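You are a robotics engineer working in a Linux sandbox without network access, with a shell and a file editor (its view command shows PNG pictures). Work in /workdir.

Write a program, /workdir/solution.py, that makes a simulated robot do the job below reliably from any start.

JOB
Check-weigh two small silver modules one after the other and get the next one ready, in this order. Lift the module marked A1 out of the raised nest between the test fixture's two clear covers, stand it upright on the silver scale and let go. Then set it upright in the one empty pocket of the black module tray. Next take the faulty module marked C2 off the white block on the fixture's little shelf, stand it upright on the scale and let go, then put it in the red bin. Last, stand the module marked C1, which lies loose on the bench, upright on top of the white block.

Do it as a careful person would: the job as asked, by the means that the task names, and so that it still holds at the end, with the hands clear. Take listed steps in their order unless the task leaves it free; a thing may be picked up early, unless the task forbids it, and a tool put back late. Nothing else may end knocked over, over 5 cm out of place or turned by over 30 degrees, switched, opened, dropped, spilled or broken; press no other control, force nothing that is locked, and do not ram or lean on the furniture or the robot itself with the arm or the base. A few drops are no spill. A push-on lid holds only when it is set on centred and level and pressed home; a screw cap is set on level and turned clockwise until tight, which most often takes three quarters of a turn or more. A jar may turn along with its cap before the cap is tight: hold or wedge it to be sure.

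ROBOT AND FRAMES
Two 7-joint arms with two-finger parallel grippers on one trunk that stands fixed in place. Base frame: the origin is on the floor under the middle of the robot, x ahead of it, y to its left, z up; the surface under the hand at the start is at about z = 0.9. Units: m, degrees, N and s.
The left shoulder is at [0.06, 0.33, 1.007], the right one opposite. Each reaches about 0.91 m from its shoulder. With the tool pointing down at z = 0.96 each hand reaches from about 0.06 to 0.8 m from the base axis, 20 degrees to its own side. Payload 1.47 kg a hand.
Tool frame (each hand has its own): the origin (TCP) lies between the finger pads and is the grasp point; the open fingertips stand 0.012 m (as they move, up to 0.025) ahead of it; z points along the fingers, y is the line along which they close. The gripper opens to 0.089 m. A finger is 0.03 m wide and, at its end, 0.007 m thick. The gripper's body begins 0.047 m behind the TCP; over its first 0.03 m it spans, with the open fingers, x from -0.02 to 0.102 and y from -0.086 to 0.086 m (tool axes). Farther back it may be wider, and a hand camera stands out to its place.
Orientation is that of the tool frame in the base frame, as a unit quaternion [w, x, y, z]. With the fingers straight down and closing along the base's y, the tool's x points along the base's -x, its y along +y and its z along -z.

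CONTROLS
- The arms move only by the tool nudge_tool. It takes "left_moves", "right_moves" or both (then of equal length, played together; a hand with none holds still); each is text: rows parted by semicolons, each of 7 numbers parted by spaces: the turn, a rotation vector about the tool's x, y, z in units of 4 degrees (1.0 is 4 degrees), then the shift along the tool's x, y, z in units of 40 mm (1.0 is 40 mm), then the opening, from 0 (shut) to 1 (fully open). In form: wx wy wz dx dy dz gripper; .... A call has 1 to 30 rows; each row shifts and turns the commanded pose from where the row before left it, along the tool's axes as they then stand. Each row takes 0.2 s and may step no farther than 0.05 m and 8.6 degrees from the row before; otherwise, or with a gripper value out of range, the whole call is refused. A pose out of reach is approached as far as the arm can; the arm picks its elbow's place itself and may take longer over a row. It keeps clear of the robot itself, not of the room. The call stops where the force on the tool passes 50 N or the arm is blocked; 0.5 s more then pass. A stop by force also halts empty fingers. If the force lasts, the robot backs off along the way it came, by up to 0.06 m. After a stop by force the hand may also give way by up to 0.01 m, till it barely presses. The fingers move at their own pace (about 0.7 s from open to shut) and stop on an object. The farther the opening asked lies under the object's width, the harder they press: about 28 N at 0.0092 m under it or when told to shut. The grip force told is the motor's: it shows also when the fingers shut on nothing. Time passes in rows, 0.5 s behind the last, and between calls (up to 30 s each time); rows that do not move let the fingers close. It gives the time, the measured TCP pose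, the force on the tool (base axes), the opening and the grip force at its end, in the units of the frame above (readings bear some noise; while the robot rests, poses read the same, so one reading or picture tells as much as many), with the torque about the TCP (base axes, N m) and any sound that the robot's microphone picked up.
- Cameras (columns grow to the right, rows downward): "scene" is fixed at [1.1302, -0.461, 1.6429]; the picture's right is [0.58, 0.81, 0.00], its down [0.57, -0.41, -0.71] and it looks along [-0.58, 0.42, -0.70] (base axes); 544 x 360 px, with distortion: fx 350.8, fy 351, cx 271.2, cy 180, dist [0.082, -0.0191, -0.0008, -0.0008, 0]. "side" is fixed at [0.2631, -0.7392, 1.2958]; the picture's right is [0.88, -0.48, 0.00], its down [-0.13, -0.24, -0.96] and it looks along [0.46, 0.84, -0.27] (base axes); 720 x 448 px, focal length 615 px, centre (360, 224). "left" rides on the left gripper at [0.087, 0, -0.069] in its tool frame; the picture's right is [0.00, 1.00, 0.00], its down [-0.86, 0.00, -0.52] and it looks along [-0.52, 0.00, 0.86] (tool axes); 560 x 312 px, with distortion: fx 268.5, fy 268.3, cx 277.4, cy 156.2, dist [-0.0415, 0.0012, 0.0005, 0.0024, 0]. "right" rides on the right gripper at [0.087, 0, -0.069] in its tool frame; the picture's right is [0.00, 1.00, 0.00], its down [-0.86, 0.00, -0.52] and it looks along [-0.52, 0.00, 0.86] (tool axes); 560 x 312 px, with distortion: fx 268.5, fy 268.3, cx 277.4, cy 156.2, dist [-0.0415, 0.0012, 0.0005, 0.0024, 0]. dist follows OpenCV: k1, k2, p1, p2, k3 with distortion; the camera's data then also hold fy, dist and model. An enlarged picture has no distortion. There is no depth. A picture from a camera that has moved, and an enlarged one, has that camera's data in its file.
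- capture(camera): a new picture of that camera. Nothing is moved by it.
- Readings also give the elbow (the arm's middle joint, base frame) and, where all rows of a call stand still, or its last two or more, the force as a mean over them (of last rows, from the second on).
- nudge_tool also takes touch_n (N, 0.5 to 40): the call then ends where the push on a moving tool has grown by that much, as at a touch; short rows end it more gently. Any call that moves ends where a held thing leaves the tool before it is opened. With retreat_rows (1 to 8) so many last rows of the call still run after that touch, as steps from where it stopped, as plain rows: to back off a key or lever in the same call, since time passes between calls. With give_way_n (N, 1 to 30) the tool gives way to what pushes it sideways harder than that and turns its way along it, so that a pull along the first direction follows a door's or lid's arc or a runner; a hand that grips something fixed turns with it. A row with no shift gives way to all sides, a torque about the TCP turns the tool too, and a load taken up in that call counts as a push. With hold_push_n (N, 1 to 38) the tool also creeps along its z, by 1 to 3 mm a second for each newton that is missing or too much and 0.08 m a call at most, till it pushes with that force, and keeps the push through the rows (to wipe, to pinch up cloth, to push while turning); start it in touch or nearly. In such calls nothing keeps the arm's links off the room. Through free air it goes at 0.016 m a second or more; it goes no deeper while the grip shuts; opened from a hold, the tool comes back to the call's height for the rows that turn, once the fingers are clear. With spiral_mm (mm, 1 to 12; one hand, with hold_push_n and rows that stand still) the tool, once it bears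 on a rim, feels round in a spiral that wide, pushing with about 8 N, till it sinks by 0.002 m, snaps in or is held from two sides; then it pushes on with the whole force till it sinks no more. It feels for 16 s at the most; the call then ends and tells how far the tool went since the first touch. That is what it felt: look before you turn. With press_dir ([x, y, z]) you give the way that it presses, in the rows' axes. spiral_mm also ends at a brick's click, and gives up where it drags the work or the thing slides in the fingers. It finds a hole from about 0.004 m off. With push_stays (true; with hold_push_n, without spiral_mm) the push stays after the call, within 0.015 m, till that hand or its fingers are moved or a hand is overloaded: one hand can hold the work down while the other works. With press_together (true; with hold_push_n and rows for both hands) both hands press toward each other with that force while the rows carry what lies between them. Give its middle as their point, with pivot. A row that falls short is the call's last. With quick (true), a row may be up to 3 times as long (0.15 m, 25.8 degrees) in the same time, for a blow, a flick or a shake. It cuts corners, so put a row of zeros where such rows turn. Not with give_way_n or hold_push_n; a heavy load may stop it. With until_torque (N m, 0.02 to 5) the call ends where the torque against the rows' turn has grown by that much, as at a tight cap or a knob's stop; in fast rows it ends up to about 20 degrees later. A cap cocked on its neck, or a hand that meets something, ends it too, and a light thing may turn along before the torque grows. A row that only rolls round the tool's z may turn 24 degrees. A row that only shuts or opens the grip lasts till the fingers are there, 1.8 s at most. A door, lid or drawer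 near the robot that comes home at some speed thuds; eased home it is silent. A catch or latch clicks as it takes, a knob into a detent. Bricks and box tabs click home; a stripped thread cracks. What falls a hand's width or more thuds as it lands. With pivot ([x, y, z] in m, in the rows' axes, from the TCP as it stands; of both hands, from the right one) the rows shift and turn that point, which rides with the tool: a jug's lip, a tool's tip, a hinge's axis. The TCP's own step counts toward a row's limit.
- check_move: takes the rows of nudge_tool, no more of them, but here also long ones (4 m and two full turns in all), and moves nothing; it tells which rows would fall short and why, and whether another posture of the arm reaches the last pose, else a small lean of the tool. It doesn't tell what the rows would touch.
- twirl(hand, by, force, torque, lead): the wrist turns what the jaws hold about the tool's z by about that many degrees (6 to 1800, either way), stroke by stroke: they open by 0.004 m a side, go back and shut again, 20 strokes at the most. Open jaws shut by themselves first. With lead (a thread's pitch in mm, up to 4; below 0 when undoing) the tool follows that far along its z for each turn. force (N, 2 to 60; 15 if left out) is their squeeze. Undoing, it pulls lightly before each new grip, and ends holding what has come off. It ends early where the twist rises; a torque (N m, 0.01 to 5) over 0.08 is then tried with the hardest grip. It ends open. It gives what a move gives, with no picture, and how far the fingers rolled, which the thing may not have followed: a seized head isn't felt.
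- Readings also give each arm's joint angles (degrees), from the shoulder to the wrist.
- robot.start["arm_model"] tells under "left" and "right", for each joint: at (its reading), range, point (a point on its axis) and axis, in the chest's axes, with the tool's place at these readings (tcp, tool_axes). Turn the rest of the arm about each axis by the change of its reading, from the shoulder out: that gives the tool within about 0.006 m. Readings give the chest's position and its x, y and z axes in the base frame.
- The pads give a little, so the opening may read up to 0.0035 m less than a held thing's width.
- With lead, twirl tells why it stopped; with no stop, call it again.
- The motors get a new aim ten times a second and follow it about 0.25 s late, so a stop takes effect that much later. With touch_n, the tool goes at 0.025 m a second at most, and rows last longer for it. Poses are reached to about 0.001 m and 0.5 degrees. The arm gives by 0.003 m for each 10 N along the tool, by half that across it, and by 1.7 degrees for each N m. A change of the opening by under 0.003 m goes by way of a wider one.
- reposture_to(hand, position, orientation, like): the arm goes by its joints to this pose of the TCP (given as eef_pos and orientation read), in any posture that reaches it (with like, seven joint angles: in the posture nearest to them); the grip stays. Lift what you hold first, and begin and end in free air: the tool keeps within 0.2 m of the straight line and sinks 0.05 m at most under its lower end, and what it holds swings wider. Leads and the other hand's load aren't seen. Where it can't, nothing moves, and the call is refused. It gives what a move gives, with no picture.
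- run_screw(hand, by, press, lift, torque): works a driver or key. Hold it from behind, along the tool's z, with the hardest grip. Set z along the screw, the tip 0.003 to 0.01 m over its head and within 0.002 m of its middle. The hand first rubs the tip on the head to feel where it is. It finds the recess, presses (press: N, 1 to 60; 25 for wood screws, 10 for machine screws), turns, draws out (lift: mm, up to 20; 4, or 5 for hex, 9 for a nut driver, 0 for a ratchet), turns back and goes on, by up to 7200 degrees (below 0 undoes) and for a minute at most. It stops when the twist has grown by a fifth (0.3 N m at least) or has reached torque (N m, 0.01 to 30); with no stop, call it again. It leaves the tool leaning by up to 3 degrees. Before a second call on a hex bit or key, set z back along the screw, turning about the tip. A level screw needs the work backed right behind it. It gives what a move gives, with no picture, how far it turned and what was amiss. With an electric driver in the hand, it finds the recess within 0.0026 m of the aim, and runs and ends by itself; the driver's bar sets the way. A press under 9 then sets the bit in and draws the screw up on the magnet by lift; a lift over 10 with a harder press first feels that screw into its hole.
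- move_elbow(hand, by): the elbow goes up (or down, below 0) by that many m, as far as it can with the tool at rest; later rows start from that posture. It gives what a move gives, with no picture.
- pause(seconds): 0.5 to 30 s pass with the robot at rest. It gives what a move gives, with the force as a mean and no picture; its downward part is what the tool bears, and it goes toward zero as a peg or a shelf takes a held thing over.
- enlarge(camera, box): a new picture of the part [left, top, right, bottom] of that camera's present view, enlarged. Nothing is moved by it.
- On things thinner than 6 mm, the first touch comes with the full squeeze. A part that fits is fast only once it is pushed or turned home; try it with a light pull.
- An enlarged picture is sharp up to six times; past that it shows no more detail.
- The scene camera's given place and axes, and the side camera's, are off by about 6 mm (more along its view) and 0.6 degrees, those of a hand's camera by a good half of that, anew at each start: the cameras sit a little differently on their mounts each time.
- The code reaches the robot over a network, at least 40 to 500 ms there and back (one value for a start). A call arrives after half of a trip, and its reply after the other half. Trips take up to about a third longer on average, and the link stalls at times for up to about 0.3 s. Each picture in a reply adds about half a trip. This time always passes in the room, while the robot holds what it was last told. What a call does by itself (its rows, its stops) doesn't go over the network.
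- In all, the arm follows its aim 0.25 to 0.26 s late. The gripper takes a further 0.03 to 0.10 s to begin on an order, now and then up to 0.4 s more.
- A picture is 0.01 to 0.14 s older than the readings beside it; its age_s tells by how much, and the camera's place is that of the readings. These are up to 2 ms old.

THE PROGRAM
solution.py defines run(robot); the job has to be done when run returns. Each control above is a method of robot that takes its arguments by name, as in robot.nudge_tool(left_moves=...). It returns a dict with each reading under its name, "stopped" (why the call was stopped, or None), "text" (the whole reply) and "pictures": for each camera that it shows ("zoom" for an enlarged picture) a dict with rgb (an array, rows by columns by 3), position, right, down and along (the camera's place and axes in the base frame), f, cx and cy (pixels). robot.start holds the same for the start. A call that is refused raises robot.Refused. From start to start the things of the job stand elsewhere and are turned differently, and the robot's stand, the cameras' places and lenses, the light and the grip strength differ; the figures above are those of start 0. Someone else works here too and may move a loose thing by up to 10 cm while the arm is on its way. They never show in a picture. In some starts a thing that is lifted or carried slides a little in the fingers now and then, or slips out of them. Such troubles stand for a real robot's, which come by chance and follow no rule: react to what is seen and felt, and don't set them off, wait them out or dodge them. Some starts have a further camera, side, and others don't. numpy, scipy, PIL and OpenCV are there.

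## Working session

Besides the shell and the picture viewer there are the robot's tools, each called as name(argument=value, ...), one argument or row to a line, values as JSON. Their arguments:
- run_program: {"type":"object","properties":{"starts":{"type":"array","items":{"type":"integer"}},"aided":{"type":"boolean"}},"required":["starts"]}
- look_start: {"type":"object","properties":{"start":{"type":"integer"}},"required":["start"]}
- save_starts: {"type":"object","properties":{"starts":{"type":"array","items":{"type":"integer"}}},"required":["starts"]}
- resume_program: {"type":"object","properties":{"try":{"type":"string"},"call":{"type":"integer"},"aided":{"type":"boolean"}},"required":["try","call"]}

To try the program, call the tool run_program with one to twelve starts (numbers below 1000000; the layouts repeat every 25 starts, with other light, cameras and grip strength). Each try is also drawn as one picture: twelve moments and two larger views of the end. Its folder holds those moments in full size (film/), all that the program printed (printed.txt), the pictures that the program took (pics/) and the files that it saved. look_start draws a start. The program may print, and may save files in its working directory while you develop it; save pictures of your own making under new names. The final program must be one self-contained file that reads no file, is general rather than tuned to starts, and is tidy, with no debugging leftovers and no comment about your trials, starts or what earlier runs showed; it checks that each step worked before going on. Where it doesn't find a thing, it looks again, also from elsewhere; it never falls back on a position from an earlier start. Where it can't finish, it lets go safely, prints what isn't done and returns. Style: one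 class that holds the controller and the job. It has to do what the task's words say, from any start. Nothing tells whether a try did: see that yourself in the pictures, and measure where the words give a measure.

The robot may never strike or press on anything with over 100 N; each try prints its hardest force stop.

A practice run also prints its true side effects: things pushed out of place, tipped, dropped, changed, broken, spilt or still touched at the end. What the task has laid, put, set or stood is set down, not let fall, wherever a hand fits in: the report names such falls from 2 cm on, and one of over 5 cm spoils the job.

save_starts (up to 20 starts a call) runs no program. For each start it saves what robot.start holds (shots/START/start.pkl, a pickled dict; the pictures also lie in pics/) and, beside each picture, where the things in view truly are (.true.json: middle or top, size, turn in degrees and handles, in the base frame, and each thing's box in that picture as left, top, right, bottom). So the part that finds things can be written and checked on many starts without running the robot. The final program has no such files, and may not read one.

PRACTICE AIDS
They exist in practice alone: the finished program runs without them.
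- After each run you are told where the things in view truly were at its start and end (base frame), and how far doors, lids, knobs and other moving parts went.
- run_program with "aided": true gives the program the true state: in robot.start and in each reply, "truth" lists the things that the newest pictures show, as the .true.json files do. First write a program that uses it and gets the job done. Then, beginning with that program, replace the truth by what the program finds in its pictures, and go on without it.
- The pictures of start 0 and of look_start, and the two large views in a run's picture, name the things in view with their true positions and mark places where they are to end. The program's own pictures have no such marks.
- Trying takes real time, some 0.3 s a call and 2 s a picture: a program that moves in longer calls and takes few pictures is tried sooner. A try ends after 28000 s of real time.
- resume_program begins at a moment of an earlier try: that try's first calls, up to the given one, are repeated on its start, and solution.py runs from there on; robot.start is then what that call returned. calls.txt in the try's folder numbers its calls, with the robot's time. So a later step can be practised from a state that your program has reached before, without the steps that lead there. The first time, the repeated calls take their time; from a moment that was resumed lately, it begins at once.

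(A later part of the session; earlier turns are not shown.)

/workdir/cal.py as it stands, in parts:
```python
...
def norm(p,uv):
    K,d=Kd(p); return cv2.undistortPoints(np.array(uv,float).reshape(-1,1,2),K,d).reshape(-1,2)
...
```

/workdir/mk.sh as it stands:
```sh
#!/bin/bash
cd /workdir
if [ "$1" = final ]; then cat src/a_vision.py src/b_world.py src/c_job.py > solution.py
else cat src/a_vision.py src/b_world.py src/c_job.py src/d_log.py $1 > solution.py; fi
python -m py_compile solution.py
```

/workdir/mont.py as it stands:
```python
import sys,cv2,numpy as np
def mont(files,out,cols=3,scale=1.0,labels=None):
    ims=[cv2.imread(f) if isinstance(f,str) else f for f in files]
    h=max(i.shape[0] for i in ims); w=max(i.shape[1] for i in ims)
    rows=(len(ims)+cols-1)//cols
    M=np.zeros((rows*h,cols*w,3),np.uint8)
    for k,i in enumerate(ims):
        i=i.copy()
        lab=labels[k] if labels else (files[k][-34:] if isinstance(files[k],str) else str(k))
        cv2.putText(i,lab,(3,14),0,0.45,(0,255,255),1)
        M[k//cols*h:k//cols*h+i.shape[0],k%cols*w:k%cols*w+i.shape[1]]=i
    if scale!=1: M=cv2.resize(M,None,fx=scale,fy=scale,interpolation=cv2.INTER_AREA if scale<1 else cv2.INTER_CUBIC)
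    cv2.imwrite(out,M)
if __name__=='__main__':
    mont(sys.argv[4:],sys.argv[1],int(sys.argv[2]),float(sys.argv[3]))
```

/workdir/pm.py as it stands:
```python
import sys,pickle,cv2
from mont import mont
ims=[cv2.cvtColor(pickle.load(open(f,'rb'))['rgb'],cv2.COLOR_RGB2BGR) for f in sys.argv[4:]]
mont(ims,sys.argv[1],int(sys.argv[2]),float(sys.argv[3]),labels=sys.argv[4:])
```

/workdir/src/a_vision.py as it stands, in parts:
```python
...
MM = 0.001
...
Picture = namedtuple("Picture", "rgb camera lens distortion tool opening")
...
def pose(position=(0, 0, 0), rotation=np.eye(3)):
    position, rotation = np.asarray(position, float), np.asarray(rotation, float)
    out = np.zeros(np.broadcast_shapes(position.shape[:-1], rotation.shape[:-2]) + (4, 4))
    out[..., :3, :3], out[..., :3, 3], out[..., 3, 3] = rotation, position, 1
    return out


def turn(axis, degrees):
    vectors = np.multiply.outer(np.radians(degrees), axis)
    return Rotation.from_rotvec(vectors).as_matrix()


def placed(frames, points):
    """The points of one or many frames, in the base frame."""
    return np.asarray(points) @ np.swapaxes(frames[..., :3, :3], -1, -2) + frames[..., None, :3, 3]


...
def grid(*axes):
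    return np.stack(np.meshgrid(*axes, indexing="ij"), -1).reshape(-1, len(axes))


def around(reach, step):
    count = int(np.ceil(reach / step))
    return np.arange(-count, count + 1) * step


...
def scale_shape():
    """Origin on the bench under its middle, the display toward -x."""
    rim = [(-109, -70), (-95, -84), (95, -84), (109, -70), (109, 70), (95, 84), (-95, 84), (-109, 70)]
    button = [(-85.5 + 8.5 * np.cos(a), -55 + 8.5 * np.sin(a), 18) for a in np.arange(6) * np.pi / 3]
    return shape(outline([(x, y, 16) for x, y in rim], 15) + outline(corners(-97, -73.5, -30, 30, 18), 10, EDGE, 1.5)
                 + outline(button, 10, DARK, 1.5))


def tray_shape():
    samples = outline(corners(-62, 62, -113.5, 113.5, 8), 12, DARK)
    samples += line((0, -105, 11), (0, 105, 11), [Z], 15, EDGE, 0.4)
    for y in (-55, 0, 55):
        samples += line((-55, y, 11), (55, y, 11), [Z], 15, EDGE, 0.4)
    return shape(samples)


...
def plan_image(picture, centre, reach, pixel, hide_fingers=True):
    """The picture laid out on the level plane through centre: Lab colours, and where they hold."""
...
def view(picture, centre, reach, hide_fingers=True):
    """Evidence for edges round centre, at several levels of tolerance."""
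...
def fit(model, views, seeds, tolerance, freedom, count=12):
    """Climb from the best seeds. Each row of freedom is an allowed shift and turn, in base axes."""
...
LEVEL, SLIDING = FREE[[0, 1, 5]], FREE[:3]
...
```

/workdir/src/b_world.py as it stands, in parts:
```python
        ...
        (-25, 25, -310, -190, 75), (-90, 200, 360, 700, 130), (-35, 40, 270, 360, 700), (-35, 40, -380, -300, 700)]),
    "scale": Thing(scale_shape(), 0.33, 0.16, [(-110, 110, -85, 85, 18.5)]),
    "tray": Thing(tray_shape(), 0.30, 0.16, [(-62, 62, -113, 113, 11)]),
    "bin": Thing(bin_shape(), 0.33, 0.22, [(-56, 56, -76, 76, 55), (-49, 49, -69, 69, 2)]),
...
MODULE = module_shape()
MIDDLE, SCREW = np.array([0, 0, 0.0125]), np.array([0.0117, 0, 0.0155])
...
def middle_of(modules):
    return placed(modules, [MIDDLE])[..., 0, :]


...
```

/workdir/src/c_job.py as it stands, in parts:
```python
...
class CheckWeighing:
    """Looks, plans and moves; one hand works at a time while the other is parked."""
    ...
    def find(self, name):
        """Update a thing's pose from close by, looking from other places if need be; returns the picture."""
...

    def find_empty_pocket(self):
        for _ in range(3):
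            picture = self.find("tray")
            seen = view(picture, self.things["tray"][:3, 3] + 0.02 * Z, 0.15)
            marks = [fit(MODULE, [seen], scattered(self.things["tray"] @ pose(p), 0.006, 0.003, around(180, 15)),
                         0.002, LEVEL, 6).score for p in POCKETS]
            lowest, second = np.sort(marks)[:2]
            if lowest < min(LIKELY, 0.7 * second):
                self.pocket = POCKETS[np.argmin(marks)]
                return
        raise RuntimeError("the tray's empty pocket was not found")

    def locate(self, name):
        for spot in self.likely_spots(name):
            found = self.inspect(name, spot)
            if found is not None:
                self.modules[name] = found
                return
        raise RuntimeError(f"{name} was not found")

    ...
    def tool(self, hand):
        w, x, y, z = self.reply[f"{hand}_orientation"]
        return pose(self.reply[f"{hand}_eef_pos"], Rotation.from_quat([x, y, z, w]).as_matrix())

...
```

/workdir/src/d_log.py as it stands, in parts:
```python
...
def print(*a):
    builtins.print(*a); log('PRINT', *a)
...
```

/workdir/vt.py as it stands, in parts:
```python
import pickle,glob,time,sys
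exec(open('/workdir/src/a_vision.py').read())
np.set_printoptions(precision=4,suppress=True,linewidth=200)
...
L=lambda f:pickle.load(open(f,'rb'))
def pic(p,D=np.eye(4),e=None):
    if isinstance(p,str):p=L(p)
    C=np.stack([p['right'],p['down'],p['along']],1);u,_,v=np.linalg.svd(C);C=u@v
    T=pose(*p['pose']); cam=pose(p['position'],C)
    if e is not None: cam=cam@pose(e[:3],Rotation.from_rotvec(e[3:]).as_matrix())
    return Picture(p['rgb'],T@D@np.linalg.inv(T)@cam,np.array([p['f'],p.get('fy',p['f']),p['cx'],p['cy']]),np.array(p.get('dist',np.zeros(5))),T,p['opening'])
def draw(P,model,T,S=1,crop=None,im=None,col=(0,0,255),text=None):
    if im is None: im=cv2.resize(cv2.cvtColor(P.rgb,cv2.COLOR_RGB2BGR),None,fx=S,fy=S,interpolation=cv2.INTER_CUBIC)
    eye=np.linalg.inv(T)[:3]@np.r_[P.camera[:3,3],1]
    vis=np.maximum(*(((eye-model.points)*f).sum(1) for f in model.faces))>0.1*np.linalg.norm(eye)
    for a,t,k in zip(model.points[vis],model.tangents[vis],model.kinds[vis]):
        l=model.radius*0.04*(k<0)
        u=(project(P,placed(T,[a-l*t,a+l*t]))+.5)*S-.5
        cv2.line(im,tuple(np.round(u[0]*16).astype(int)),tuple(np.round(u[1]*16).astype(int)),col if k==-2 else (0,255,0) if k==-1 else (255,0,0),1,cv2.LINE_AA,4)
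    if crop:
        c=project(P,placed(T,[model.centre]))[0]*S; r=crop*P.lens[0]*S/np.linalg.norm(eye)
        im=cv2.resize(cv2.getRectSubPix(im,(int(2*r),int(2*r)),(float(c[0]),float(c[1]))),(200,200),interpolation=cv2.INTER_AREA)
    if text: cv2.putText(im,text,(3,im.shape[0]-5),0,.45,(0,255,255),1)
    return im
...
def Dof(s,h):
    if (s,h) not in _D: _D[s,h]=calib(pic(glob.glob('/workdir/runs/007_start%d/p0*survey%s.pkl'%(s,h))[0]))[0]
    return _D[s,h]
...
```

run_program(
  starts=[4],
  aided=true,
)

```text
start 4: the program ran to its end; ended at 87 s after 26 calls; force stops 0; side effects: none; picture: runs/009_start4/film.png
truly, at the start (base frame, m): small silver module middle [0.848, -0.279, 0.96], turned 90.0 degrees; bench scale pan top [0.523, -0.1, 0.918], turned -90.0 degrees; corner tray pocket top [0.645, 0.067, 0.904], turned -90.0 degrees; small silver module middle [0.649, -0.13, 0.987], turned 90.0 degrees; red reject bin top [0.434, 0.315, 0.902], turned 22.0 degrees; small silver module middle [0.555, -0.27, 0.914], turned 90.0 degrees; white setting block middle [0.649, -0.13, 0.964], turned 90.0 degrees; red reject bin middle [0.434, 0.315, 0.927], turned 22.0 degrees; bench scale middle [0.505, -0.1, 0.909], turned -90.0 degrees; small silver module middle [0.645, 0.123, 0.918], turned -88.0 degrees; small silver module middle [0.645, 0.178, 0.918], turned -90.0 degrees; bench scale tare button middle [0.419, -0.155, 0.919], slid to -0.0 (shut 0.0, open 0.002); small silver module middle [0.645, 0.233, 0.918], turned -92.0 degrees; black module tray middle [0.675, 0.15, 0.906], turned -90.0 degrees; small silver module middle [0.705, 0.123, 0.918], turned -89.0 degrees; small silver module middle [0.705, 0.178,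 0.918], turned -91.0 degrees
truly, at the end (base frame, m): small silver module middle [0.848, -0.279, 0.96], turned 90.0 degrees; bench scale pan top [0.523, -0.1, 0.918], turned -90.0 degrees; corner tray pocket top [0.645, 0.067, 0.904], turned -90.0 degrees; small silver module middle [0.649, -0.13, 0.987], turned 90.0 degrees; red reject bin top [0.434, 0.315, 0.902], turned 22.0 degrees; small silver module middle [0.555, -0.27, 0.914], turned 90.0 degrees; white setting block middle [0.649, -0.13, 0.964], turned 90.0 degrees; red reject bin middle [0.434, 0.315, 0.927], turned 22.0 degrees; bench scale tare button middle [0.419, -0.155, 0.919], slid to -0.0 (shut 0.0, open 0.002); green circuit board middle [0.661, 0.531, 0.91], turned 93.0 degrees
truly, parts that move: bench scale tare button slides from 0 (shut) to 2 (open) mm: -0 at the start, -0 to -0 on the way, -0 at the end; right clamp lever turns from 0 (shut) to 59 (open) degrees: -0 at the start, -0 to -0 on the way, -0 at the end; insulation test cover turns from 0 (shut) to 100 (open) degrees: -0 at the start, -0 to -0 on the way, -0 at the end; right clamp bar turns from -3 (shut) to 90 (open) degrees: -1 at the start, -1 to -1 on the way, -1 at the end; test probe slides from 0 (shut) to 12 (open) mm: -0 at the start, -0 to -0 on the way, -0 at the end; red emergency stop slides from 0 (shut) to 8 (open) mm: 0 at the start, 0 to 0 on the way, 0 at the end; white reset key slides from 0 (shut) to 4 (open) mm: -0 at the start, -0 to -0 on the way, -0 at the end; yellow insulation key slides from 0 (shut) to 4 (open) mm: -0 at the start, -0 to -0 on the way, -0 at the end
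Not done: A1 to the scale, A1 to the tray, C2 to the scale, C2 to the bin, C1 to the block. Stopped because the tray's empty pocket was not found.
```

```bash
cd /workdir; cat runs/009_start4/log.txt | cut -c1-170; python pm.py v/a.png 4 0.75 runs/009_start4/q*.pkl
```

```text
  pic 1 right look_survey
  pic 2 right look_survey
  pic 3 left look_survey
  pic 4 left look_survey
  fit calibrate<set_up finger 0.528 [0.645 0.198 1.226] yaw -0 lean 149 v1 n1331 0.0s
  fit calibrate<set_up finger 0.549 [0.382 0.359 1.224] yaw 0 lean 149 v1 n1331 0.0s
  fit calibrate<set_up finger 0.548 [ 0.42  -0.164  1.227] yaw -0 lean 149 v1 n1331 0.1s
  fit calibrate<set_up finger 0.476 [ 0.68  -0.165  1.226] yaw -0 lean 149 v1 n1331 0.1s
  fit search_bench<set_up fixture 0.153 [ 0.848 -0.281  0.9  ] yaw 0 lean 0 v4 n59250 3.5s
  fit search_bench<set_up scale 0.259 [ 0.506 -0.102  0.9  ] yaw -0 lean 0 v4 n35550 1.2s
  fit search_bench<set_up tray 0.197 [0.674 0.153 0.9  ] yaw -0 lean 0 v4 n35550 1.4s
  fit search_bench<set_up bin 0.335 [0.432 0.317 0.9  ] yaw 22 lean 0 v4 n59250 1.7s
  pic 5 right look_find
  fit find<set_up fixture 0.349 [ 0.848 -0.282  0.9  ] yaw 0 lean 0 v1 n2431 0.2s
  fit upright_fit<upright_spots module 0.159 [ 0.555 -0.271  0.9  ] yaw 1 lean 0 v4 n281712 17.5s
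  pic 6 right look_inspect
  pic 7 zoom inspect_locate
  pic 8 right look_inspect
  pic 9 zoom inspect_locate
  fit upright_fit<inspect module 0.333 [ 0.555 -0.271  0.9  ] yaw 0 lean 0 v2 n4248 0.3s
  fit inspect<locate module 0.337 [ 0.555 -0.271  0.9  ] yaw 0 lean 1 v2 n1 0.1s
LOCATED C1 [ 0.555 -0.271  0.914] yaw 0 lean 0 true [0.555, -0.27, 0.914] yaw 0 tilt 0 err [ 0.4 -1.  -0.2] t 71.2
  pic 10 left look_find
  fit find<find_empty_pocket tray 0.401 [0.674 0.152 0.9  ] yaw 0 lean 0 v1 n9911 0.1s
  fit find_empty_pocket<set_up module 0.179 [0.659 0.066 0.904] yaw 89 lean 0 v1 n525 0.1s
  fit find_empty_pocket<set_up module 0.278 [0.645 0.124 0.904] yaw -179 lean 0 v1 n525 0.1s
  fit find_empty_pocket<set_up module 0.286 [0.645 0.178 0.904] yaw 179 lean 0 v1 n525 0.0s
  fit find_empty_pocket<set_up module 0.260 [0.645 0.233 0.904] yaw 179 lean 0 v1 n525 0.0s
  fit find_empty_pocket<set_up module 0.211 [0.705 0.069 0.904] yaw -176 lean 0 v1 n525 0.0s
  fit find_empty_pocket<set_up module 0.243 [0.705 0.124 0.904] yaw -179 lean 0 v1 n525 0.0s
  fit find_empty_pocket<set_up module 0.240 [0.705 0.178 0.904] yaw 180 lean 0 v1 n525 0.0s
  fit find_empty_pocket<set_up module 0.244 [0.705 0.233 0.904] yaw 177 lean 0 v1 n525 0.0s
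  pic 11 left look_find
  fit find<find_empty_pocket tray 0.400 [0.674 0.152 0.9  ] yaw 0 lean 0 v1 n9911 0.2s
  fit find_empty_pocket<set_up module 0.180 [0.662 0.066 0.904] yaw 91 lean 0 v1 n525 0.1s
  fit find_empty_pocket<set_up module 0.292 [0.645 0.124 0.904] yaw -179 lean 0 v1 n525 0.1s
  fit find_empty_pocket<set_up module 0.294 [0.645 0.178 0.904] yaw -180 lean 0 v1 n525 0.1s
  fit find_empty_pocket<set_up module 0.261 [0.645 0.233 0.904] yaw 178 lean 0 v1 n525 0.0s
  fit find_empty_pocket<set_up module 0.209 [0.705 0.069 0.904] yaw -175 lean 0 v1 n525 0.0s
  fit find_empty_pocket<set_up module 0.245 [0.705 0.124 0.904] yaw -179 lean 0 v1 n525 0.0s
  fit find_empty_pocket<set_up module 0.236 [0.705 0.178 0.904] yaw 178 lean 0 v1 n525 0.1s
  fit find_empty_pocket<set_up module 0.242 [0.705 0.233 0.904] yaw 177 lean 0 v1 n525 0.0s
  pic 12 left look_find
  fit find<find_empty_pocket tray 0.405 [0.674 0.152 0.9  ] yaw 0 lean 0 v1 n9911 0.2s
  fit find_empty_pocket<set_up module 0.182 [0.662 0.066 0.904] yaw 90 lean 0 v1 n525 0.1s
  fit find_empty_pocket<set_up module 0.296 [0.645 0.124 0.904] yaw -178 lean 0 v1 n525 0.1s
  fit find_empty_pocket<set_up module 0.302 [0.645 0.178 0.904] yaw -180 lean 0 v1 n525 0.1s
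  fit find_empty_pocket<set_up module 0.262 [0.645 0.233 0.904] yaw 179 lean 0 v1 n525 0.0s
  fit find_empty_pocket<set_up module 0.216 [0.705 0.069 0.904] yaw -176 lean 0 v1 n525 0.0s
  fit find_empty_pocket<set_up module 0.248 [0.705 0.124 0.904] yaw -179 lean 0 v1 n525 0.0s
  fit find_empty_pocket<set_up module 0.241 [0.705 0.178 0.904] yaw 178 lean 0 v1 n525 0.0s
  fit find_empty_pocket<set_up module 0.237 [0.705 0.233 0.904] yaw 177 lean 0 v1 n525 0.0s
PRINT Not done: A1 to the scale, A1 to the tray, C2 to the scale, C2 to the bin, C1 to the block. Stopped because the tray's empty pocket was not found.
END t 87.0 pictures 12
```

View /workdir/v/a.png

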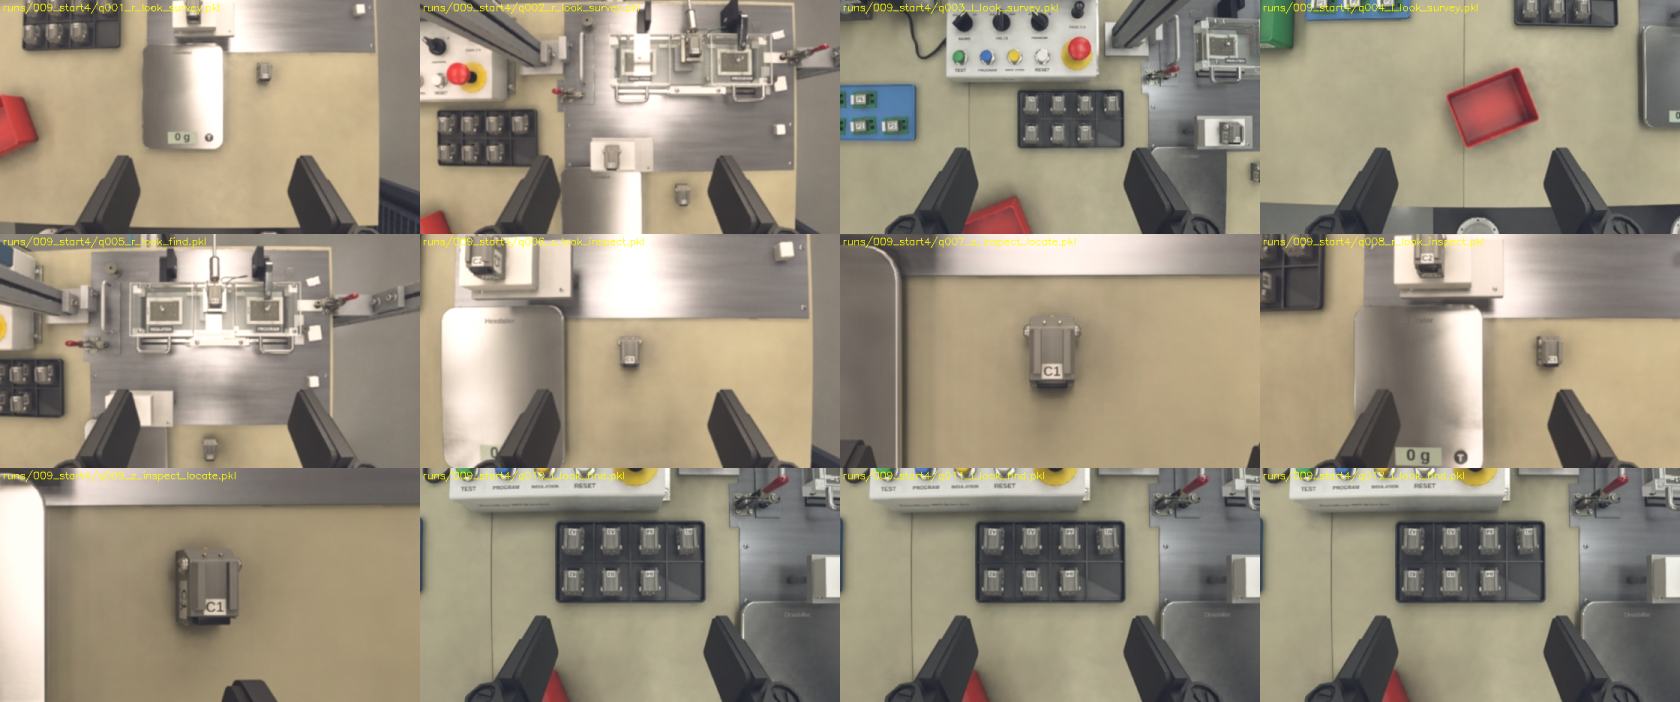

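```bash
cd /workdir; python - <<'E'
s=open('src/c_job.py').read()
a=s.index('    def find_empty_pocket'); b=s.index('    def locate')
s=s[:a]+'''    def find_empty_pocket(self):
        """The one pocket that looks even, where the others show a label and a connector."""
        for _ in range(3):
            picture = self.find("tray")
            middles = placed(self.things["tray"], POCKETS + 0.015 * Z)
            spreads = [plan_image(picture, middle, 0.017, MM)[0][..., 0].std() for middle in middles]
            lowest, second = np.sort(spreads)[:2]
            if lowest < 0.7 * second:
                self.pocket = POCKETS[np.argmin(spreads)]
                return
        raise RuntimeError("the tray's empty pocket was not found")

'''+s[b:]
open('src/c_job.py','w').write(s)
s=open('src/b_world.py').read()
s=s.replace('tray_shape(), 0.30','tray_shape(), 0.26').replace('scale_shape(), 0.33','scale_shape(), 0.3')
open('src/b_world.py','w').write(s)
E
./mk.sh; cat > t7.py <<'E'
from vt import *
POCKETS = grid([-0.03, 0.03], [-0.0825, -0.0275, 0.0275, 0.0825], [0.004])
for s in (0,2,3,4,5,17):
    p=L(glob.glob('runs/007_start%d/p04*'%s)[0]); t=[t for t in p['truth'] if 'pocket' in t['name']][0]['top']
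    P=pic(p,Dof(s,'left')); print(np.array([plan_image(P,m,0.017,MM)[0][...,0].std() for m in POCKETS+np.array(t)+[.03,.0825,.011]]).round(1))
E
python t7.py
```

```text
[ 1.1 11.5 11.   9.4  9.7 11.1 11.  10.1]
[ 1.8 12.5 12.  10.4 11.5 11.4 12.8 12. ]
[ 2.6 11.4 11.  10.1 11.7 12.3 12.5 12.1]
[ 1.7 12.  12.2 11.2 12.  12.1 13.1 13.1]
[ 1.1 12.2 12.1 10.7 11.8 12.5 12.8 11.8]
[1.4 9.2 9.1 9.1 9.2 8.6 9.  9.1]
```

run_program(
  starts=[4],
  aided=true,
)

```text
start 4: the program ran to its end; ended at 390 s after 237 calls; force stops 0; side effects: none; picture: runs/010_start4/film.png
truly, at the start (base frame, m): small silver module middle [0.848, -0.279, 0.96], turned 90.0 degrees; bench scale pan top [0.523, -0.1, 0.918], turned -90.0 degrees; corner tray pocket top [0.645, 0.067, 0.904], turned -90.0 degrees; small silver module middle [0.649, -0.13, 0.987], turned 90.0 degrees; red reject bin top [0.434, 0.315, 0.902], turned 22.0 degrees; small silver module middle [0.555, -0.27, 0.914], turned 90.0 degrees; white setting block middle [0.649, -0.13, 0.964], turned 90.0 degrees; red reject bin middle [0.434, 0.315, 0.927], turned 22.0 degrees; bench scale middle [0.505, -0.1, 0.909], turned -90.0 degrees; small silver module middle [0.645, 0.123, 0.918], turned -88.0 degrees; small silver module middle [0.645, 0.178, 0.918], turned -90.0 degrees; bench scale tare button middle [0.419, -0.155, 0.919], slid to -0.0 (shut 0.0, open 0.002); small silver module middle [0.645, 0.233, 0.918], turned -92.0 degrees; black module tray middle [0.675, 0.15, 0.906], turned -90.0 degrees; small silver module middle [0.705, 0.123, 0.918], turned -89.0 degrees; small silver module middle [0.705, 0.178, 0.918], turned -91.0 degrees
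truly, at the end (base frame, m): small silver module middle [0.644, 0.069, 0.918], turned 91.0 degrees; bench scale pan top [0.523, -0.1, 0.918], turned -90.0 degrees; corner tray pocket top [0.645, 0.067, 0.904], turned -90.0 degrees; small silver module middle [0.432, 0.316, 0.918], turned 112.0 degrees; red reject bin top [0.434, 0.315, 0.902], turned 22.0 degrees; small silver module middle [0.649, -0.131, 0.987], turned 91.0 degrees; white setting block middle [0.649, -0.13, 0.964], turned 90.0 degrees; red reject bin middle [0.434, 0.315, 0.927], turned 22.0 degrees; bench scale tare button middle [0.419, -0.155, 0.919], slid to -0.0 (shut 0.0, open 0.002); green circuit board middle [0.661, 0.531, 0.91], turned 93.0 degrees
truly, parts that move: bench scale tare button slides from 0 (shut) to 2 (open) mm: -0 at the start, -0 to -0 on the way, -0 at the end; right clamp lever turns from 0 (shut) to 59 (open) degrees: -0 at the start, -0 to -0 on the way, -0 at the end; insulation test cover turns from 0 (shut) to 100 (open) degrees: -0 at the start, -0 to -0 on the way, -0 at the end; right clamp bar turns from -3 (shut) to 90 (open) degrees: -1 at the start, -1 to -1 on the way, -1 at the end; test probe slides from 0 (shut) to 12 (open) mm: -0 at the start, -0 to -0 on the way, -0 at the end; red emergency stop slides from 0 (shut) to 8 (open) mm: 0 at the start, 0 to 0 on the way, 0 at the end; white reset key slides from 0 (shut) to 4 (open) mm: -0 at the start, -0 to -0 on the way, -0 at the end; yellow insulation key slides from 0 (shut) to 4 (open) mm: -0 at the start, -0 to -0 on the way, -0 at the end
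A1 rests at the scale.
A1 rests at the tray.
C2 rests at the scale.
C2 rests at the bin.
C1 rests at the block.
A1 rests at the tray.
C2 rests at the bin.
Done: A1 and C2 are weighed, A1 is in the tray, C2 in the bin and C1 on the block.
```

```bash
cd /workdir; grep -v '  pic' runs/010_start4/log.txt | cut -c1-200 | tail -n +9 | sed 's/yaw -\?0 lean 0//; s/  */ /g'
```

```text
 fit find<set_up fixture 0.352 [ 0.848 -0.281 0.9 ] v1 n2431 0.1s
 fit upright_fit<upright_spots module 0.158 [ 0.555 -0.272 0.9 ] yaw -1 lean 0 v4 n280272 12.8s
 fit upright_fit<inspect module 0.335 [ 0.555 -0.271 0.9 ] v2 n4248 0.2s
 fit inspect<locate module 0.341 [ 0.555 -0.271 0.9 ] yaw 0 lean 1 v2 n1 0.0s
LOCATED C1 [ 0.555 -0.271 0.914] true [0.555, -0.27, 0.914] yaw 0 tilt 0 err [ 0.1 -0.6 -0.2] t 61.6
 fit find<find_empty_pocket tray 0.481 [0.674 0.151 0.9 ] v1 n9911 0.1s
 fit find<deliver scale 0.436 [ 0.505 -0.101 0.9 ] v1 n7227 0.1s
 fit upright_fit<likely_spots module 0.304 [ 0.848 -0.28 0.946] yaw 1 lean 0 v1 n70392 1.1s
 fit upright_fit<inspect module 0.280 [ 0.848 -0.28 0.946] yaw 1 lean 0 v2 n4248 0.2s
 fit fallen_fit<inspect module 0.288 [ 0.848 -0.281 0.947] yaw -0 lean 1 v3 n298080 13.1s
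LOCATED A1 [ 0.848 -0.28 0.961] yaw -0 lean 1 true [0.848, -0.279, 0.96] yaw 0 tilt 0 err [-0.2 -1.4 0.5] t 88.8
PLAN A1 scale right final w 0.025 tool [ 0. 33. -1.] -> [ 0. 33. -0.] goal [ 0.517 -0.101 0.918] lean 0 tips [[-12.5, -0.0, 7.0], [12.7, -0.0, 23.3]] 29.4s
 fit follow<pick module 0.360 [ 0.848 -0.279 0.947] yaw -0 lean 1 v1 n207 0.0s
 fit follow<pick module 0.355 [ 0.848 -0.279 0.947] yaw -0 lean 1 v1 n63 0.0s
PICK True op 0.0251 true [0.848, -0.279, 0.96] yaw 0 tilt 0 err [0. 0.5 0.5] [ -8 42 19 68 -24 39 17]
 fit grip_seen<grip_seen module 0.326 [ 0.517 -0.099 0.932] yaw -0 lean 1 v1 n637 0.1s
 fit grip_seen<grip_seen module 0.319 [ 0.517 -0.099 0.932] yaw 1 lean 0 v1 n1 0.0s
INHAND shift [0.2 0.9 0. ] turn 1 lean 0 true [0.517, -0.099, 0.945] yaw 0 tilt 0 err [0.5 0.3 0.7]
 fit still_there<transfer scale 0.181 [ 0.506 -0.101 0.9 ] v1 n9 0.0s
 touch set_down right err [ 0.3 0.6 10.3] at [ 0.504 -0.101 0.955] F [-0.1, 0.3, 0.2] t 129.5
 fit find<deliver scale 0.409 [ 0.505 -0.1 0.9 ] v1 n7227 0.1s
 fit upright_fit<likely_spots module 0.323 [ 0.517 -0.101 0.918] v1 n70080 1.1s
 fit upright_fit<inspect module 0.344 [ 0.517 -0.102 0.918] v2 n4248 0.2s
 fit inspect<locate module 0.353 [ 0.516 -0.102 0.918] yaw -0 lean 2 v2 n1 0.0s
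LOCATED A1 [ 0.517 -0.102 0.932] true [0.517, -0.101, 0.932] yaw 0 tilt 0 err [-0.3 -0.5 0.3] t 141.4
PRINT A1 rests at the scale.
 fit find<deliver tray 0.445 [0.674 0.151 0.9 ] v1 n9911 0.1s
 fit upright_fit<likely_spots module 0.335 [ 0.517 -0.101 0.918] v1 n70080 0.8s
 fit upright_fit<inspect module 0.354 [ 0.517 -0.102 0.918] v2 n4248 0.4s
 fit inspect<locate module 0.356 [ 0.517 -0.102 0.919] yaw -0 lean 1 v2 n1 0.1s
LOCATED A1 [ 0.517 -0.102 0.932] true [0.517, -0.101, 0.932] yaw 0 tilt 0 err [-0.2 -0.5 0.3] t 160.7
PLAN A1 tray left final w 0.025 tool [ 0. -0. 0.] -> [-0. -0. 0.] goal [0.644 0.068 0.904] lean 0 tips [[-25.5, -0.0, 9.7], [4.5, 0.0, 9.7]] 12.3s
 fit follow<pick module 0.357 [ 0.517 -0.101 0.918] v1 n207 0.0s
 fit follow<pick module 0.279 [ 0.517 -0.101 0.918] v1 n63 0.0s
PICK True op 0.0254 true [0.517, -0.101, 0.932] yaw 0 tilt 0 err [-0.1 -0.1 0.3] [ 26 33 26 77 -15 74 52]
 fit grip_seen<grip_seen module 0.338 [0.644 0.069 0.93 ] v1 n637 0.1s
 fit grip_seen<grip_seen module 0.328 [0.645 0.069 0.931] yaw -1 lean 0 v1 n1 0.0s
INHAND shift [ 1.3 -0.3 -0. ] turn 1 lean 0 true [0.645, 0.069, 0.944] yaw 0 tilt 1 err [0.4 0. 1.3]
 fit still_there<transfer tray 0.216 [0.673 0.15 0.9 ] v1 n9 0.0s
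 touch set_down left err [-0. 0.2 10.9] at [0.632 0.068 0.939] F [0.6, -0.8, 0.9] t 190.7
 fit find<deliver tray 0.429 [0.674 0.15 0.9 ] v1 n9911 0.1s
 fit upright_fit<likely_spots module 0.284 [0.643 0.069 0.904] yaw 1 lean 0 v1 n60648 0.8s
 fit upright_fit<inspect module 0.291 [0.643 0.069 0.904] yaw 1 lean 0 v2 n4248 0.3s
 fit inspect<locate module 0.340 [0.642 0.068 0.902] yaw 1 lean 1 v2 n1 0.0s
LOCATED A1 [0.643 0.069 0.918] yaw 1 lean 0 true [0.644, 0.069, 0.918] yaw 1 tilt 0 err [-1.2 -0. -0.2] t 201.9
PRINT A1 rests at the tray.
 fit find<deliver scale 0.462 [ 0.505 -0.101 0.9 ] v1 n7227 0.1s
 fit upright_fit<likely_spots module 0.294 [ 0.649 -0.13 0.973] v1 n70392 0.9s
 fit upright_fit<inspect module 0.310 [ 0.649 -0.13 0.973] v2 n4248 0.3s
 fit inspect<locate module 0.314 [ 0.649 -0.13 0.973] yaw -0 lean 1 v2 n1 0.1s
LOCATED C2 [ 0.649 -0.13 0.987] true [0.649, -0.13, 0.987] yaw 0 tilt 0 err [ 0.1 -0.1 -0.2] t 216.6
PLAN C2 scale right final w 0.025 tool [-0. -0. 0.] -> [ 0. -0. 0.] goal [ 0.518 -0.101 0.918] lean 0 tips [[-25.5, 0.0, 2.7], [4.5, -0.0, 2.7]] 4.4s
 fit follow<pick module 0.360 [ 0.649 -0.129 0.973] v1 n207 0.0s
 fit follow<pick module 0.240 [ 0.649 -0.129 0.973] v1 n63 0.0s
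PICK True op 0.0248 true [0.649, -0.13, 0.987] yaw 0 tilt 0 err [-0.1 1.4 -0.2] [ -4 33 35 72 -19 81 30]
 fit grip_seen<grip_seen module 0.303 [ 0.516 -0.101 0.933] v1 n637 0.1s
 fit grip_seen<grip_seen module 0.298 [ 0.516 -0.101 0.933] yaw 1 lean 0 v1 n1 0.0s
INHAND shift [-0.1 0.4 -0. ] turn 0 lean 0 true [0.517, -0.101, 0.947] yaw 0 tilt 1 err [-0.5 0.1 -0.2]
 fit still_there<transfer scale 0.282 [ 0.505 -0.1 0.9 ] v1 n9 0.0s
 touch set_down right err [ 1.2 -0.3 9.2] at [ 0.508 -0.101 0.945] F [-0.3, 0.0, 0.0] t 242.1
 fit find<deliver scale 0.417 [ 0.506 -0.101 0.9 ] v1 n7227 0.1s
 fit upright_fit<likely_spots module 0.284 [ 0.519 -0.101 0.918] v1 n70392 1.0s
 fit upright_fit<inspect module 0.325 [ 0.519 -0.102 0.918] v2 n4248 0.3s
 fit inspect<locate module 0.331 [ 0.519 -0.102 0.918] yaw 0 lean 1 v2 n1 0.1s
LOCATED C2 [ 0.519 -0.101 0.932] true [0.519, -0.101, 0.932] yaw 0 tilt 0 err [ 0.3 -0.5 0.3] t 253.7
PRINT C2 rests at the scale.
 fit find<deliver bin 0.643 [0.433 0.316 0.9 ] yaw 22 lean 0 v1 n14443 0.1s
 fit upright_fit<likely_spots module 0.302 [ 0.519 -0.101 0.918] v1 n70392 1.0s
 fit upright_fit<inspect module 0.352 [ 0.519 -0.101 0.918] v2 n4248 0.3s
 fit inspect<locate module 0.350 [ 0.519 -0.102 0.918] yaw -0 lean 1 v2 n1 0.0s
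LOCATED C2 [ 0.519 -0.101 0.932] true [0.519, -0.101, 0.932] yaw 0 tilt 0 err [ 0.1 -0.4 0.3] t 270.4
PLAN C2 bin left final w 0.025 tool [-0. -0. 0.] -> [22. -0. 0.] goal [0.433 0.316 0.902] lean 0 tips [[-25.5, -0.0, 2.7], [4.5, 0.0, 2.7]] 10.0s
 fit follow<pick module 0.338 [ 0.519 -0.101 0.918] v1 n207 0.0s
 fit follow<pick module 0.276 [ 0.519 -0.101 0.918] yaw 1 lean 0 v1 n63 0.0s
PICK True op 0.0249 true [0.519, -0.101, 0.932] yaw 0 tilt 0 err [ 0.2 -0.2 0.3] [ 22 35 30 77 -18 73 54]
 fit grip_seen<grip_seen module 0.311 [0.433 0.315 0.932] yaw 21 lean 1 v1 n637 0.1s
 fit grip_seen<grip_seen module 0.306 [0.433 0.316 0.933] yaw 21 lean 0 v1 n1 0.0s
INHAND shift [-0.1 -0.4 -0. ] turn 0 lean 0 true [0.433, 0.316, 0.947] yaw 22 tilt 0 err [ 0.3 -0.5 -0.2]
 fit still_there<transfer bin 0.334 [0.434 0.318 0.9 ] yaw 20 lean 0 v1 n9 0.0s
 touch set_down left err [-0.5 0.2 12.4] at [0.423 0.312 0.932] F [0.4, 0.1, 0.7] t 302.5
 fit find<deliver bin 0.650 [0.433 0.316 0.9 ] yaw 22 lean 0 v1 n14443 0.1s
 fit upright_fit<likely_spots module 0.362 [0.432 0.316 0.902] yaw 22 lean 0 v1 n70392 1.0s
TRUE MOVED green circuit board [0.661 0.531 0.91 ] -> [0.661 0.605 0.91 ] 94.0
TRUE MOVED green circuit board [0.661 0.605 0.91 ] -> [0.661 0.679 0.91 ] 86.0
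TRUE MOVED green circuit board [0.661 0.679 0.91 ] -> [0.661 0.531 0.91 ] 93.0
TRUE MOVED green circuit board [0.661 0.531 0.91 ] -> [0.661 0.605 0.91 ] 94.0
TRUE MOVED green circuit board [0.661 0.605 0.91 ] -> [0.661 0.679 0.91 ] 86.0
 fit upright_fit<inspect module 0.378 [0.431 0.316 0.902] yaw 22 lean 0 v2 n4248 0.2s
 fit inspect<locate module 0.387 [0.432 0.316 0.903] yaw 22 lean 1 v2 n1 0.0s
LOCATED C2 [0.431 0.316 0.916] yaw 22 lean 0 true [0.432, 0.316, 0.918] yaw 22 tilt 0 err [-0.5 -0.1 -2.2] t 314.8
PRINT C2 rests at the bin.
 fit find<deliver block 0.389 [ 0.65 -0.129 0.973] yaw 1 lean 0 v1 n3223 0.1s
 fit upright_fit<likely_spots module 0.285 [ 0.555 -0.27 0.9 ] yaw 2 lean 0 v1 n70392 0.8s
 fit upright_fit<inspect module 0.327 [ 0.555 -0.271 0.9 ] v2 n4248 0.3s
 fit inspect<locate module 0.335 [ 0.555 -0.271 0.9 ] yaw 0 lean 1 v2 n1 0.1s
LOCATED C1 [ 0.555 -0.271 0.914] true [0.555, -0.27, 0.914] yaw 0 tilt 0 err [ 0. -0.6 -0.2] t 327.2
PLAN C1 block right final w 0.025 tool [ 0. -0. 0.] -> [ 1. -0. 0.] goal [ 0.65 -0.129 0.973] lean 0 tips [[-25.5, -0.0, 2.7], [4.5, 0.0, 2.7]] 3.9s
 fit follow<pick module 0.387 [ 0.555 -0.269 0.9 ] v1 n207 0.0s
 fit follow<pick module 0.272 [ 0.555 -0.269 0.9 ] yaw 1 lean 0 v1 n63 0.0s
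PICK True op 0.0245 true [0.555, -0.27, 0.914] yaw 0 tilt 0 err [ 0.2 1. -0.2] [ -8 6 16 117 -2 58 8]
 fit grip_seen<grip_seen module 0.308 [ 0.652 -0.128 0.972] yaw 1 lean 49 v1 n637 0.1s
 fit grip_seen<grip_seen module 0.272 [ 0.652 -0.128 0.983] yaw 1 lean 0 v1 n1 0.0s
INHAND shift [0.4 1.5 0. ] turn 0 lean 0 true [0.651, -0.129, 0.996] yaw 1 tilt 0 err [0.6 1. 0.6]
 fit still_there<transfer block 0.283 [ 0.648 -0.129 0.973] v1 n9 0.0s
 touch set_down right err [-0.2 -0.3 10.7] at [ 0.639 -0.131 1.001] F [0.0, -0.2, 0.0] t 349.9
 fit find<deliver block 0.367 [ 0.65 -0.129 0.973] yaw 1 lean 0 v1 n3223 0.0s
 fit upright_fit<likely_spots module 0.303 [ 0.649 -0.131 0.973] v1 n70392 0.8s
 fit upright_fit<inspect module 0.321 [ 0.648 -0.132 0.973] yaw 1 lean 0 v2 n4248 0.3s
 fit inspect<locate module 0.327 [ 0.648 -0.132 0.974] yaw 1 lean 1 v2 n1 0.0s
LOCATED C1 [ 0.649 -0.132 0.987] yaw 1 lean 0 true [0.649, -0.131, 0.987] yaw 1 tilt 0 err [-0.5 -0.7 -0.2] t 360.5
PRINT C1 rests at the block.
 fit find<deliver tray 0.472 [0.674 0.151 0.9 ] v1 n9911 0.1s
 fit upright_fit<likely_spots module 0.310 [0.643 0.069 0.904] yaw 1 lean 0 v1 n60768 0.8s
 fit upright_fit<inspect module 0.346 [0.643 0.069 0.904] yaw 1 lean 0 v2 n4248 0.3s
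 fit inspect<locate module 0.354 [0.642 0.069 0.904] yaw 1 lean 1 v2 n1 0.0s
LOCATED A1 [0.643 0.069 0.918] yaw 1 lean 0 true [0.644, 0.069, 0.918] yaw 1 tilt 0 err [-1.3 0. -0.2] t 375.5
PRINT A1 rests at the tray.
 fit find<deliver bin 0.653 [0.433 0.316 0.9 ] yaw 22 lean 0 v1 n14443 0.1s
TRUE MOVED green circuit board [0.661 0.679 0.91 ] -> [0.661 0.531 0.91 ] 93.0
 fit upright_fit<likely_spots module 0.372 [0.432 0.317 0.902] yaw 22 lean 0 v1 n70392 1.2s
TRUE MOVED green circuit board [0.661 0.531 0.91 ] -> [0.661 0.605 0.91 ] 94.0
TRUE MOVED green circuit board [0.661 0.605 0.91 ] -> [0.661 0.679 0.91 ] 86.0
TRUE MOVED green circuit board [0.661 0.679 0.91 ] -> [0.661 0.531 0.91 ] 93.0
TRUE MOVED green circuit board [0.661 0.531 0.91 ] -> [0.661 0.605 0.91 ] 94.0
TRUE MOVED green circuit board [0.661 0.605 0.91 ] -> [0.661 0.679 0.91 ] 86.0
 fit upright_fit<inspect module 0.351 [0.431 0.316 0.902] yaw 22 lean 0 v2 n4248 0.3s
 fit inspect<locate module 0.393 [0.431 0.316 0.904] yaw 22 lean 1 v2 n1 0.0s
LOCATED C2 [0.432 0.316 0.916] yaw 22 lean 0 true [0.432, 0.316, 0.918] yaw 22 tilt 0 err [-0.5 0. -2.2] t 386.6
PRINT C2 rests at the bin.
PRINT Done: A1 and C2 are weighed, A1 is in the tray, C2 in the bin and C1 on the block.
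END t 389.6 pictures 99
```

View /workdir/runs/010_start4/film.png

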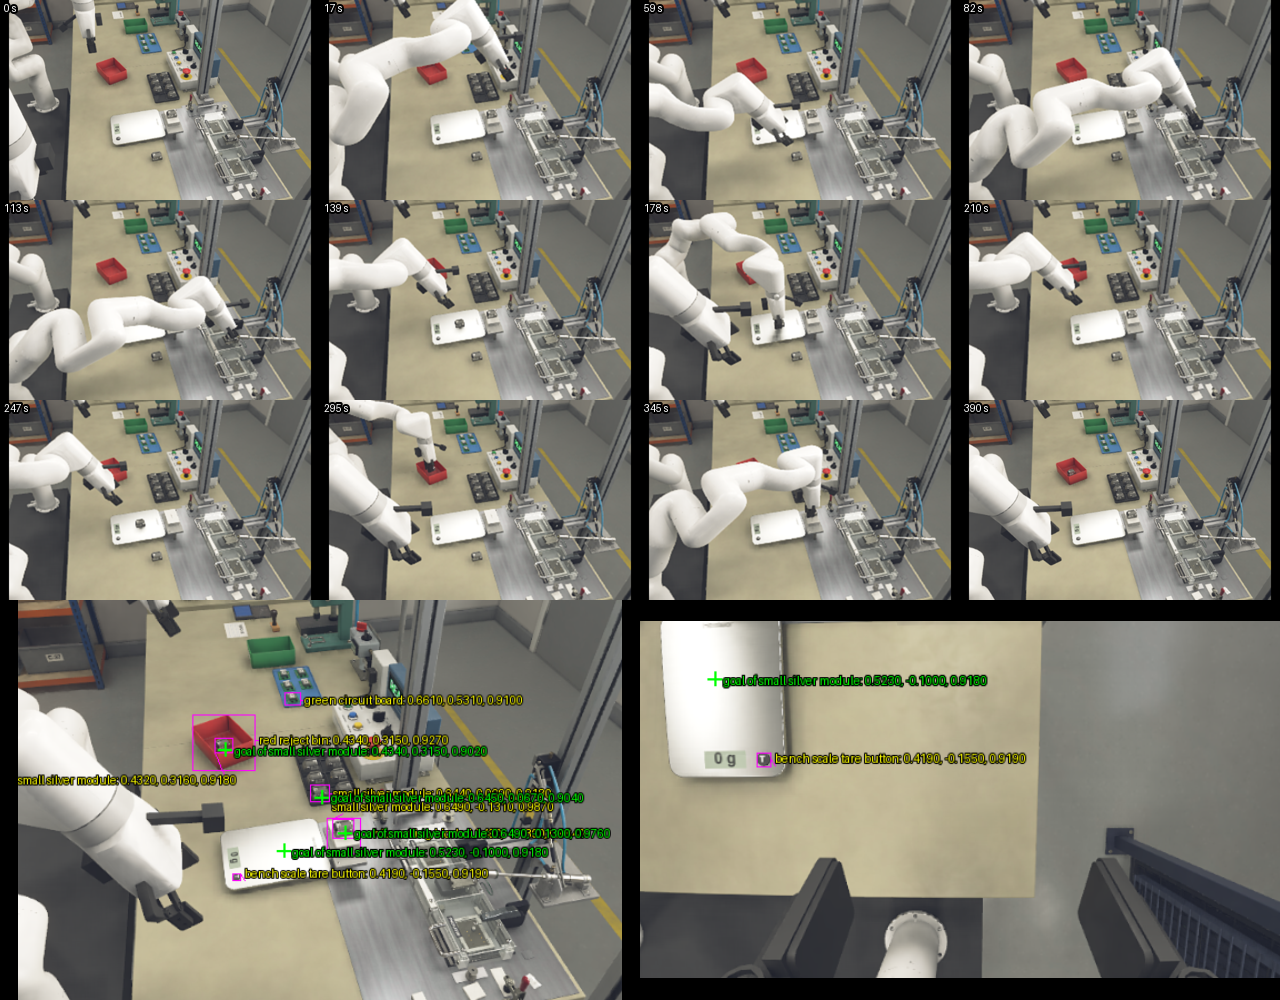

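```bash
cd /workdir; cat > vq.py <<'E'
import pickle,glob,time,sys
for f in ('a_vision','b_world','c_job'): exec(open('/workdir/src/%s.py'%f).read())
np.set_printoptions(precision=3,suppress=True,linewidth=200)
from mont import mont
src=open('/workdir/vt.py').read(); exec(src[src.index('def draw'):src.index('e21=')])
def Q(f):
    d=pickle.load(open(f,'rb')); return Picture(*[d[k] for k in Picture._fields]),d
def tpose(t): return pose(np.array(t['centre'])-[0,0,.0138],turn(Z,t['yaw']-90))
def near(d,p):
    return min([t for t in d['truth'] if t['name']=='small silver module'],key=lambda t:np.linalg.norm(t['centre']-p))
class R: start={}
def job(d):
    j=CheckWeighing(R); j.things=d['things']; j.modules=dict(d['modules']); j.pocket=d['pocket']; return j
E
cat > t8.py <<'E'
from vq import *
ims=[]
for f in sorted(glob.glob('runs/010_start4/q*transfer_deliver*')):
    P,d=Q(f); T=tpose(near(d,P.tool[:3,3])); v=view(P,middle_of(T),0.05)
    ims.append(draw(P,MODULE,T,4,0.04))
    o=[]
    across,closing,along=P.tool[:3,:3].T
    for a in range(-50,51,10):
        R_=turn(closing,a)@T[:3,:3]; st=around(0.009,0.003)
        seeds=pose(middle_of(T)+grid(st,st)@np.array([across,along])-R_@MIDDLE,R_)
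        F=fit(MODULE,[v],seeds,0.002,SLIDING); o.append(F.score)
    print(np.round(o,2))
mont(ims,'v/a.png',5,1.5)
E
python t8.py
```

```text
[0.14 0.15 0.21 0.24 0.27 0.28 0.25 0.21 0.17 0.15 0.14]
[0.12 0.15 0.16 0.17 0.19 0.31 0.15 0.15 0.15 0.23 0.25]
[0.16 0.15 0.17 0.15 0.2  0.3  0.15 0.19 0.17 0.27 0.31]
[0.15 0.14 0.16 0.17 0.22 0.31 0.16 0.14 0.15 0.19 0.25]
[0.14 0.15 0.16 0.15 0.2  0.29 0.15 0.2  0.17 0.29 0.32]
```

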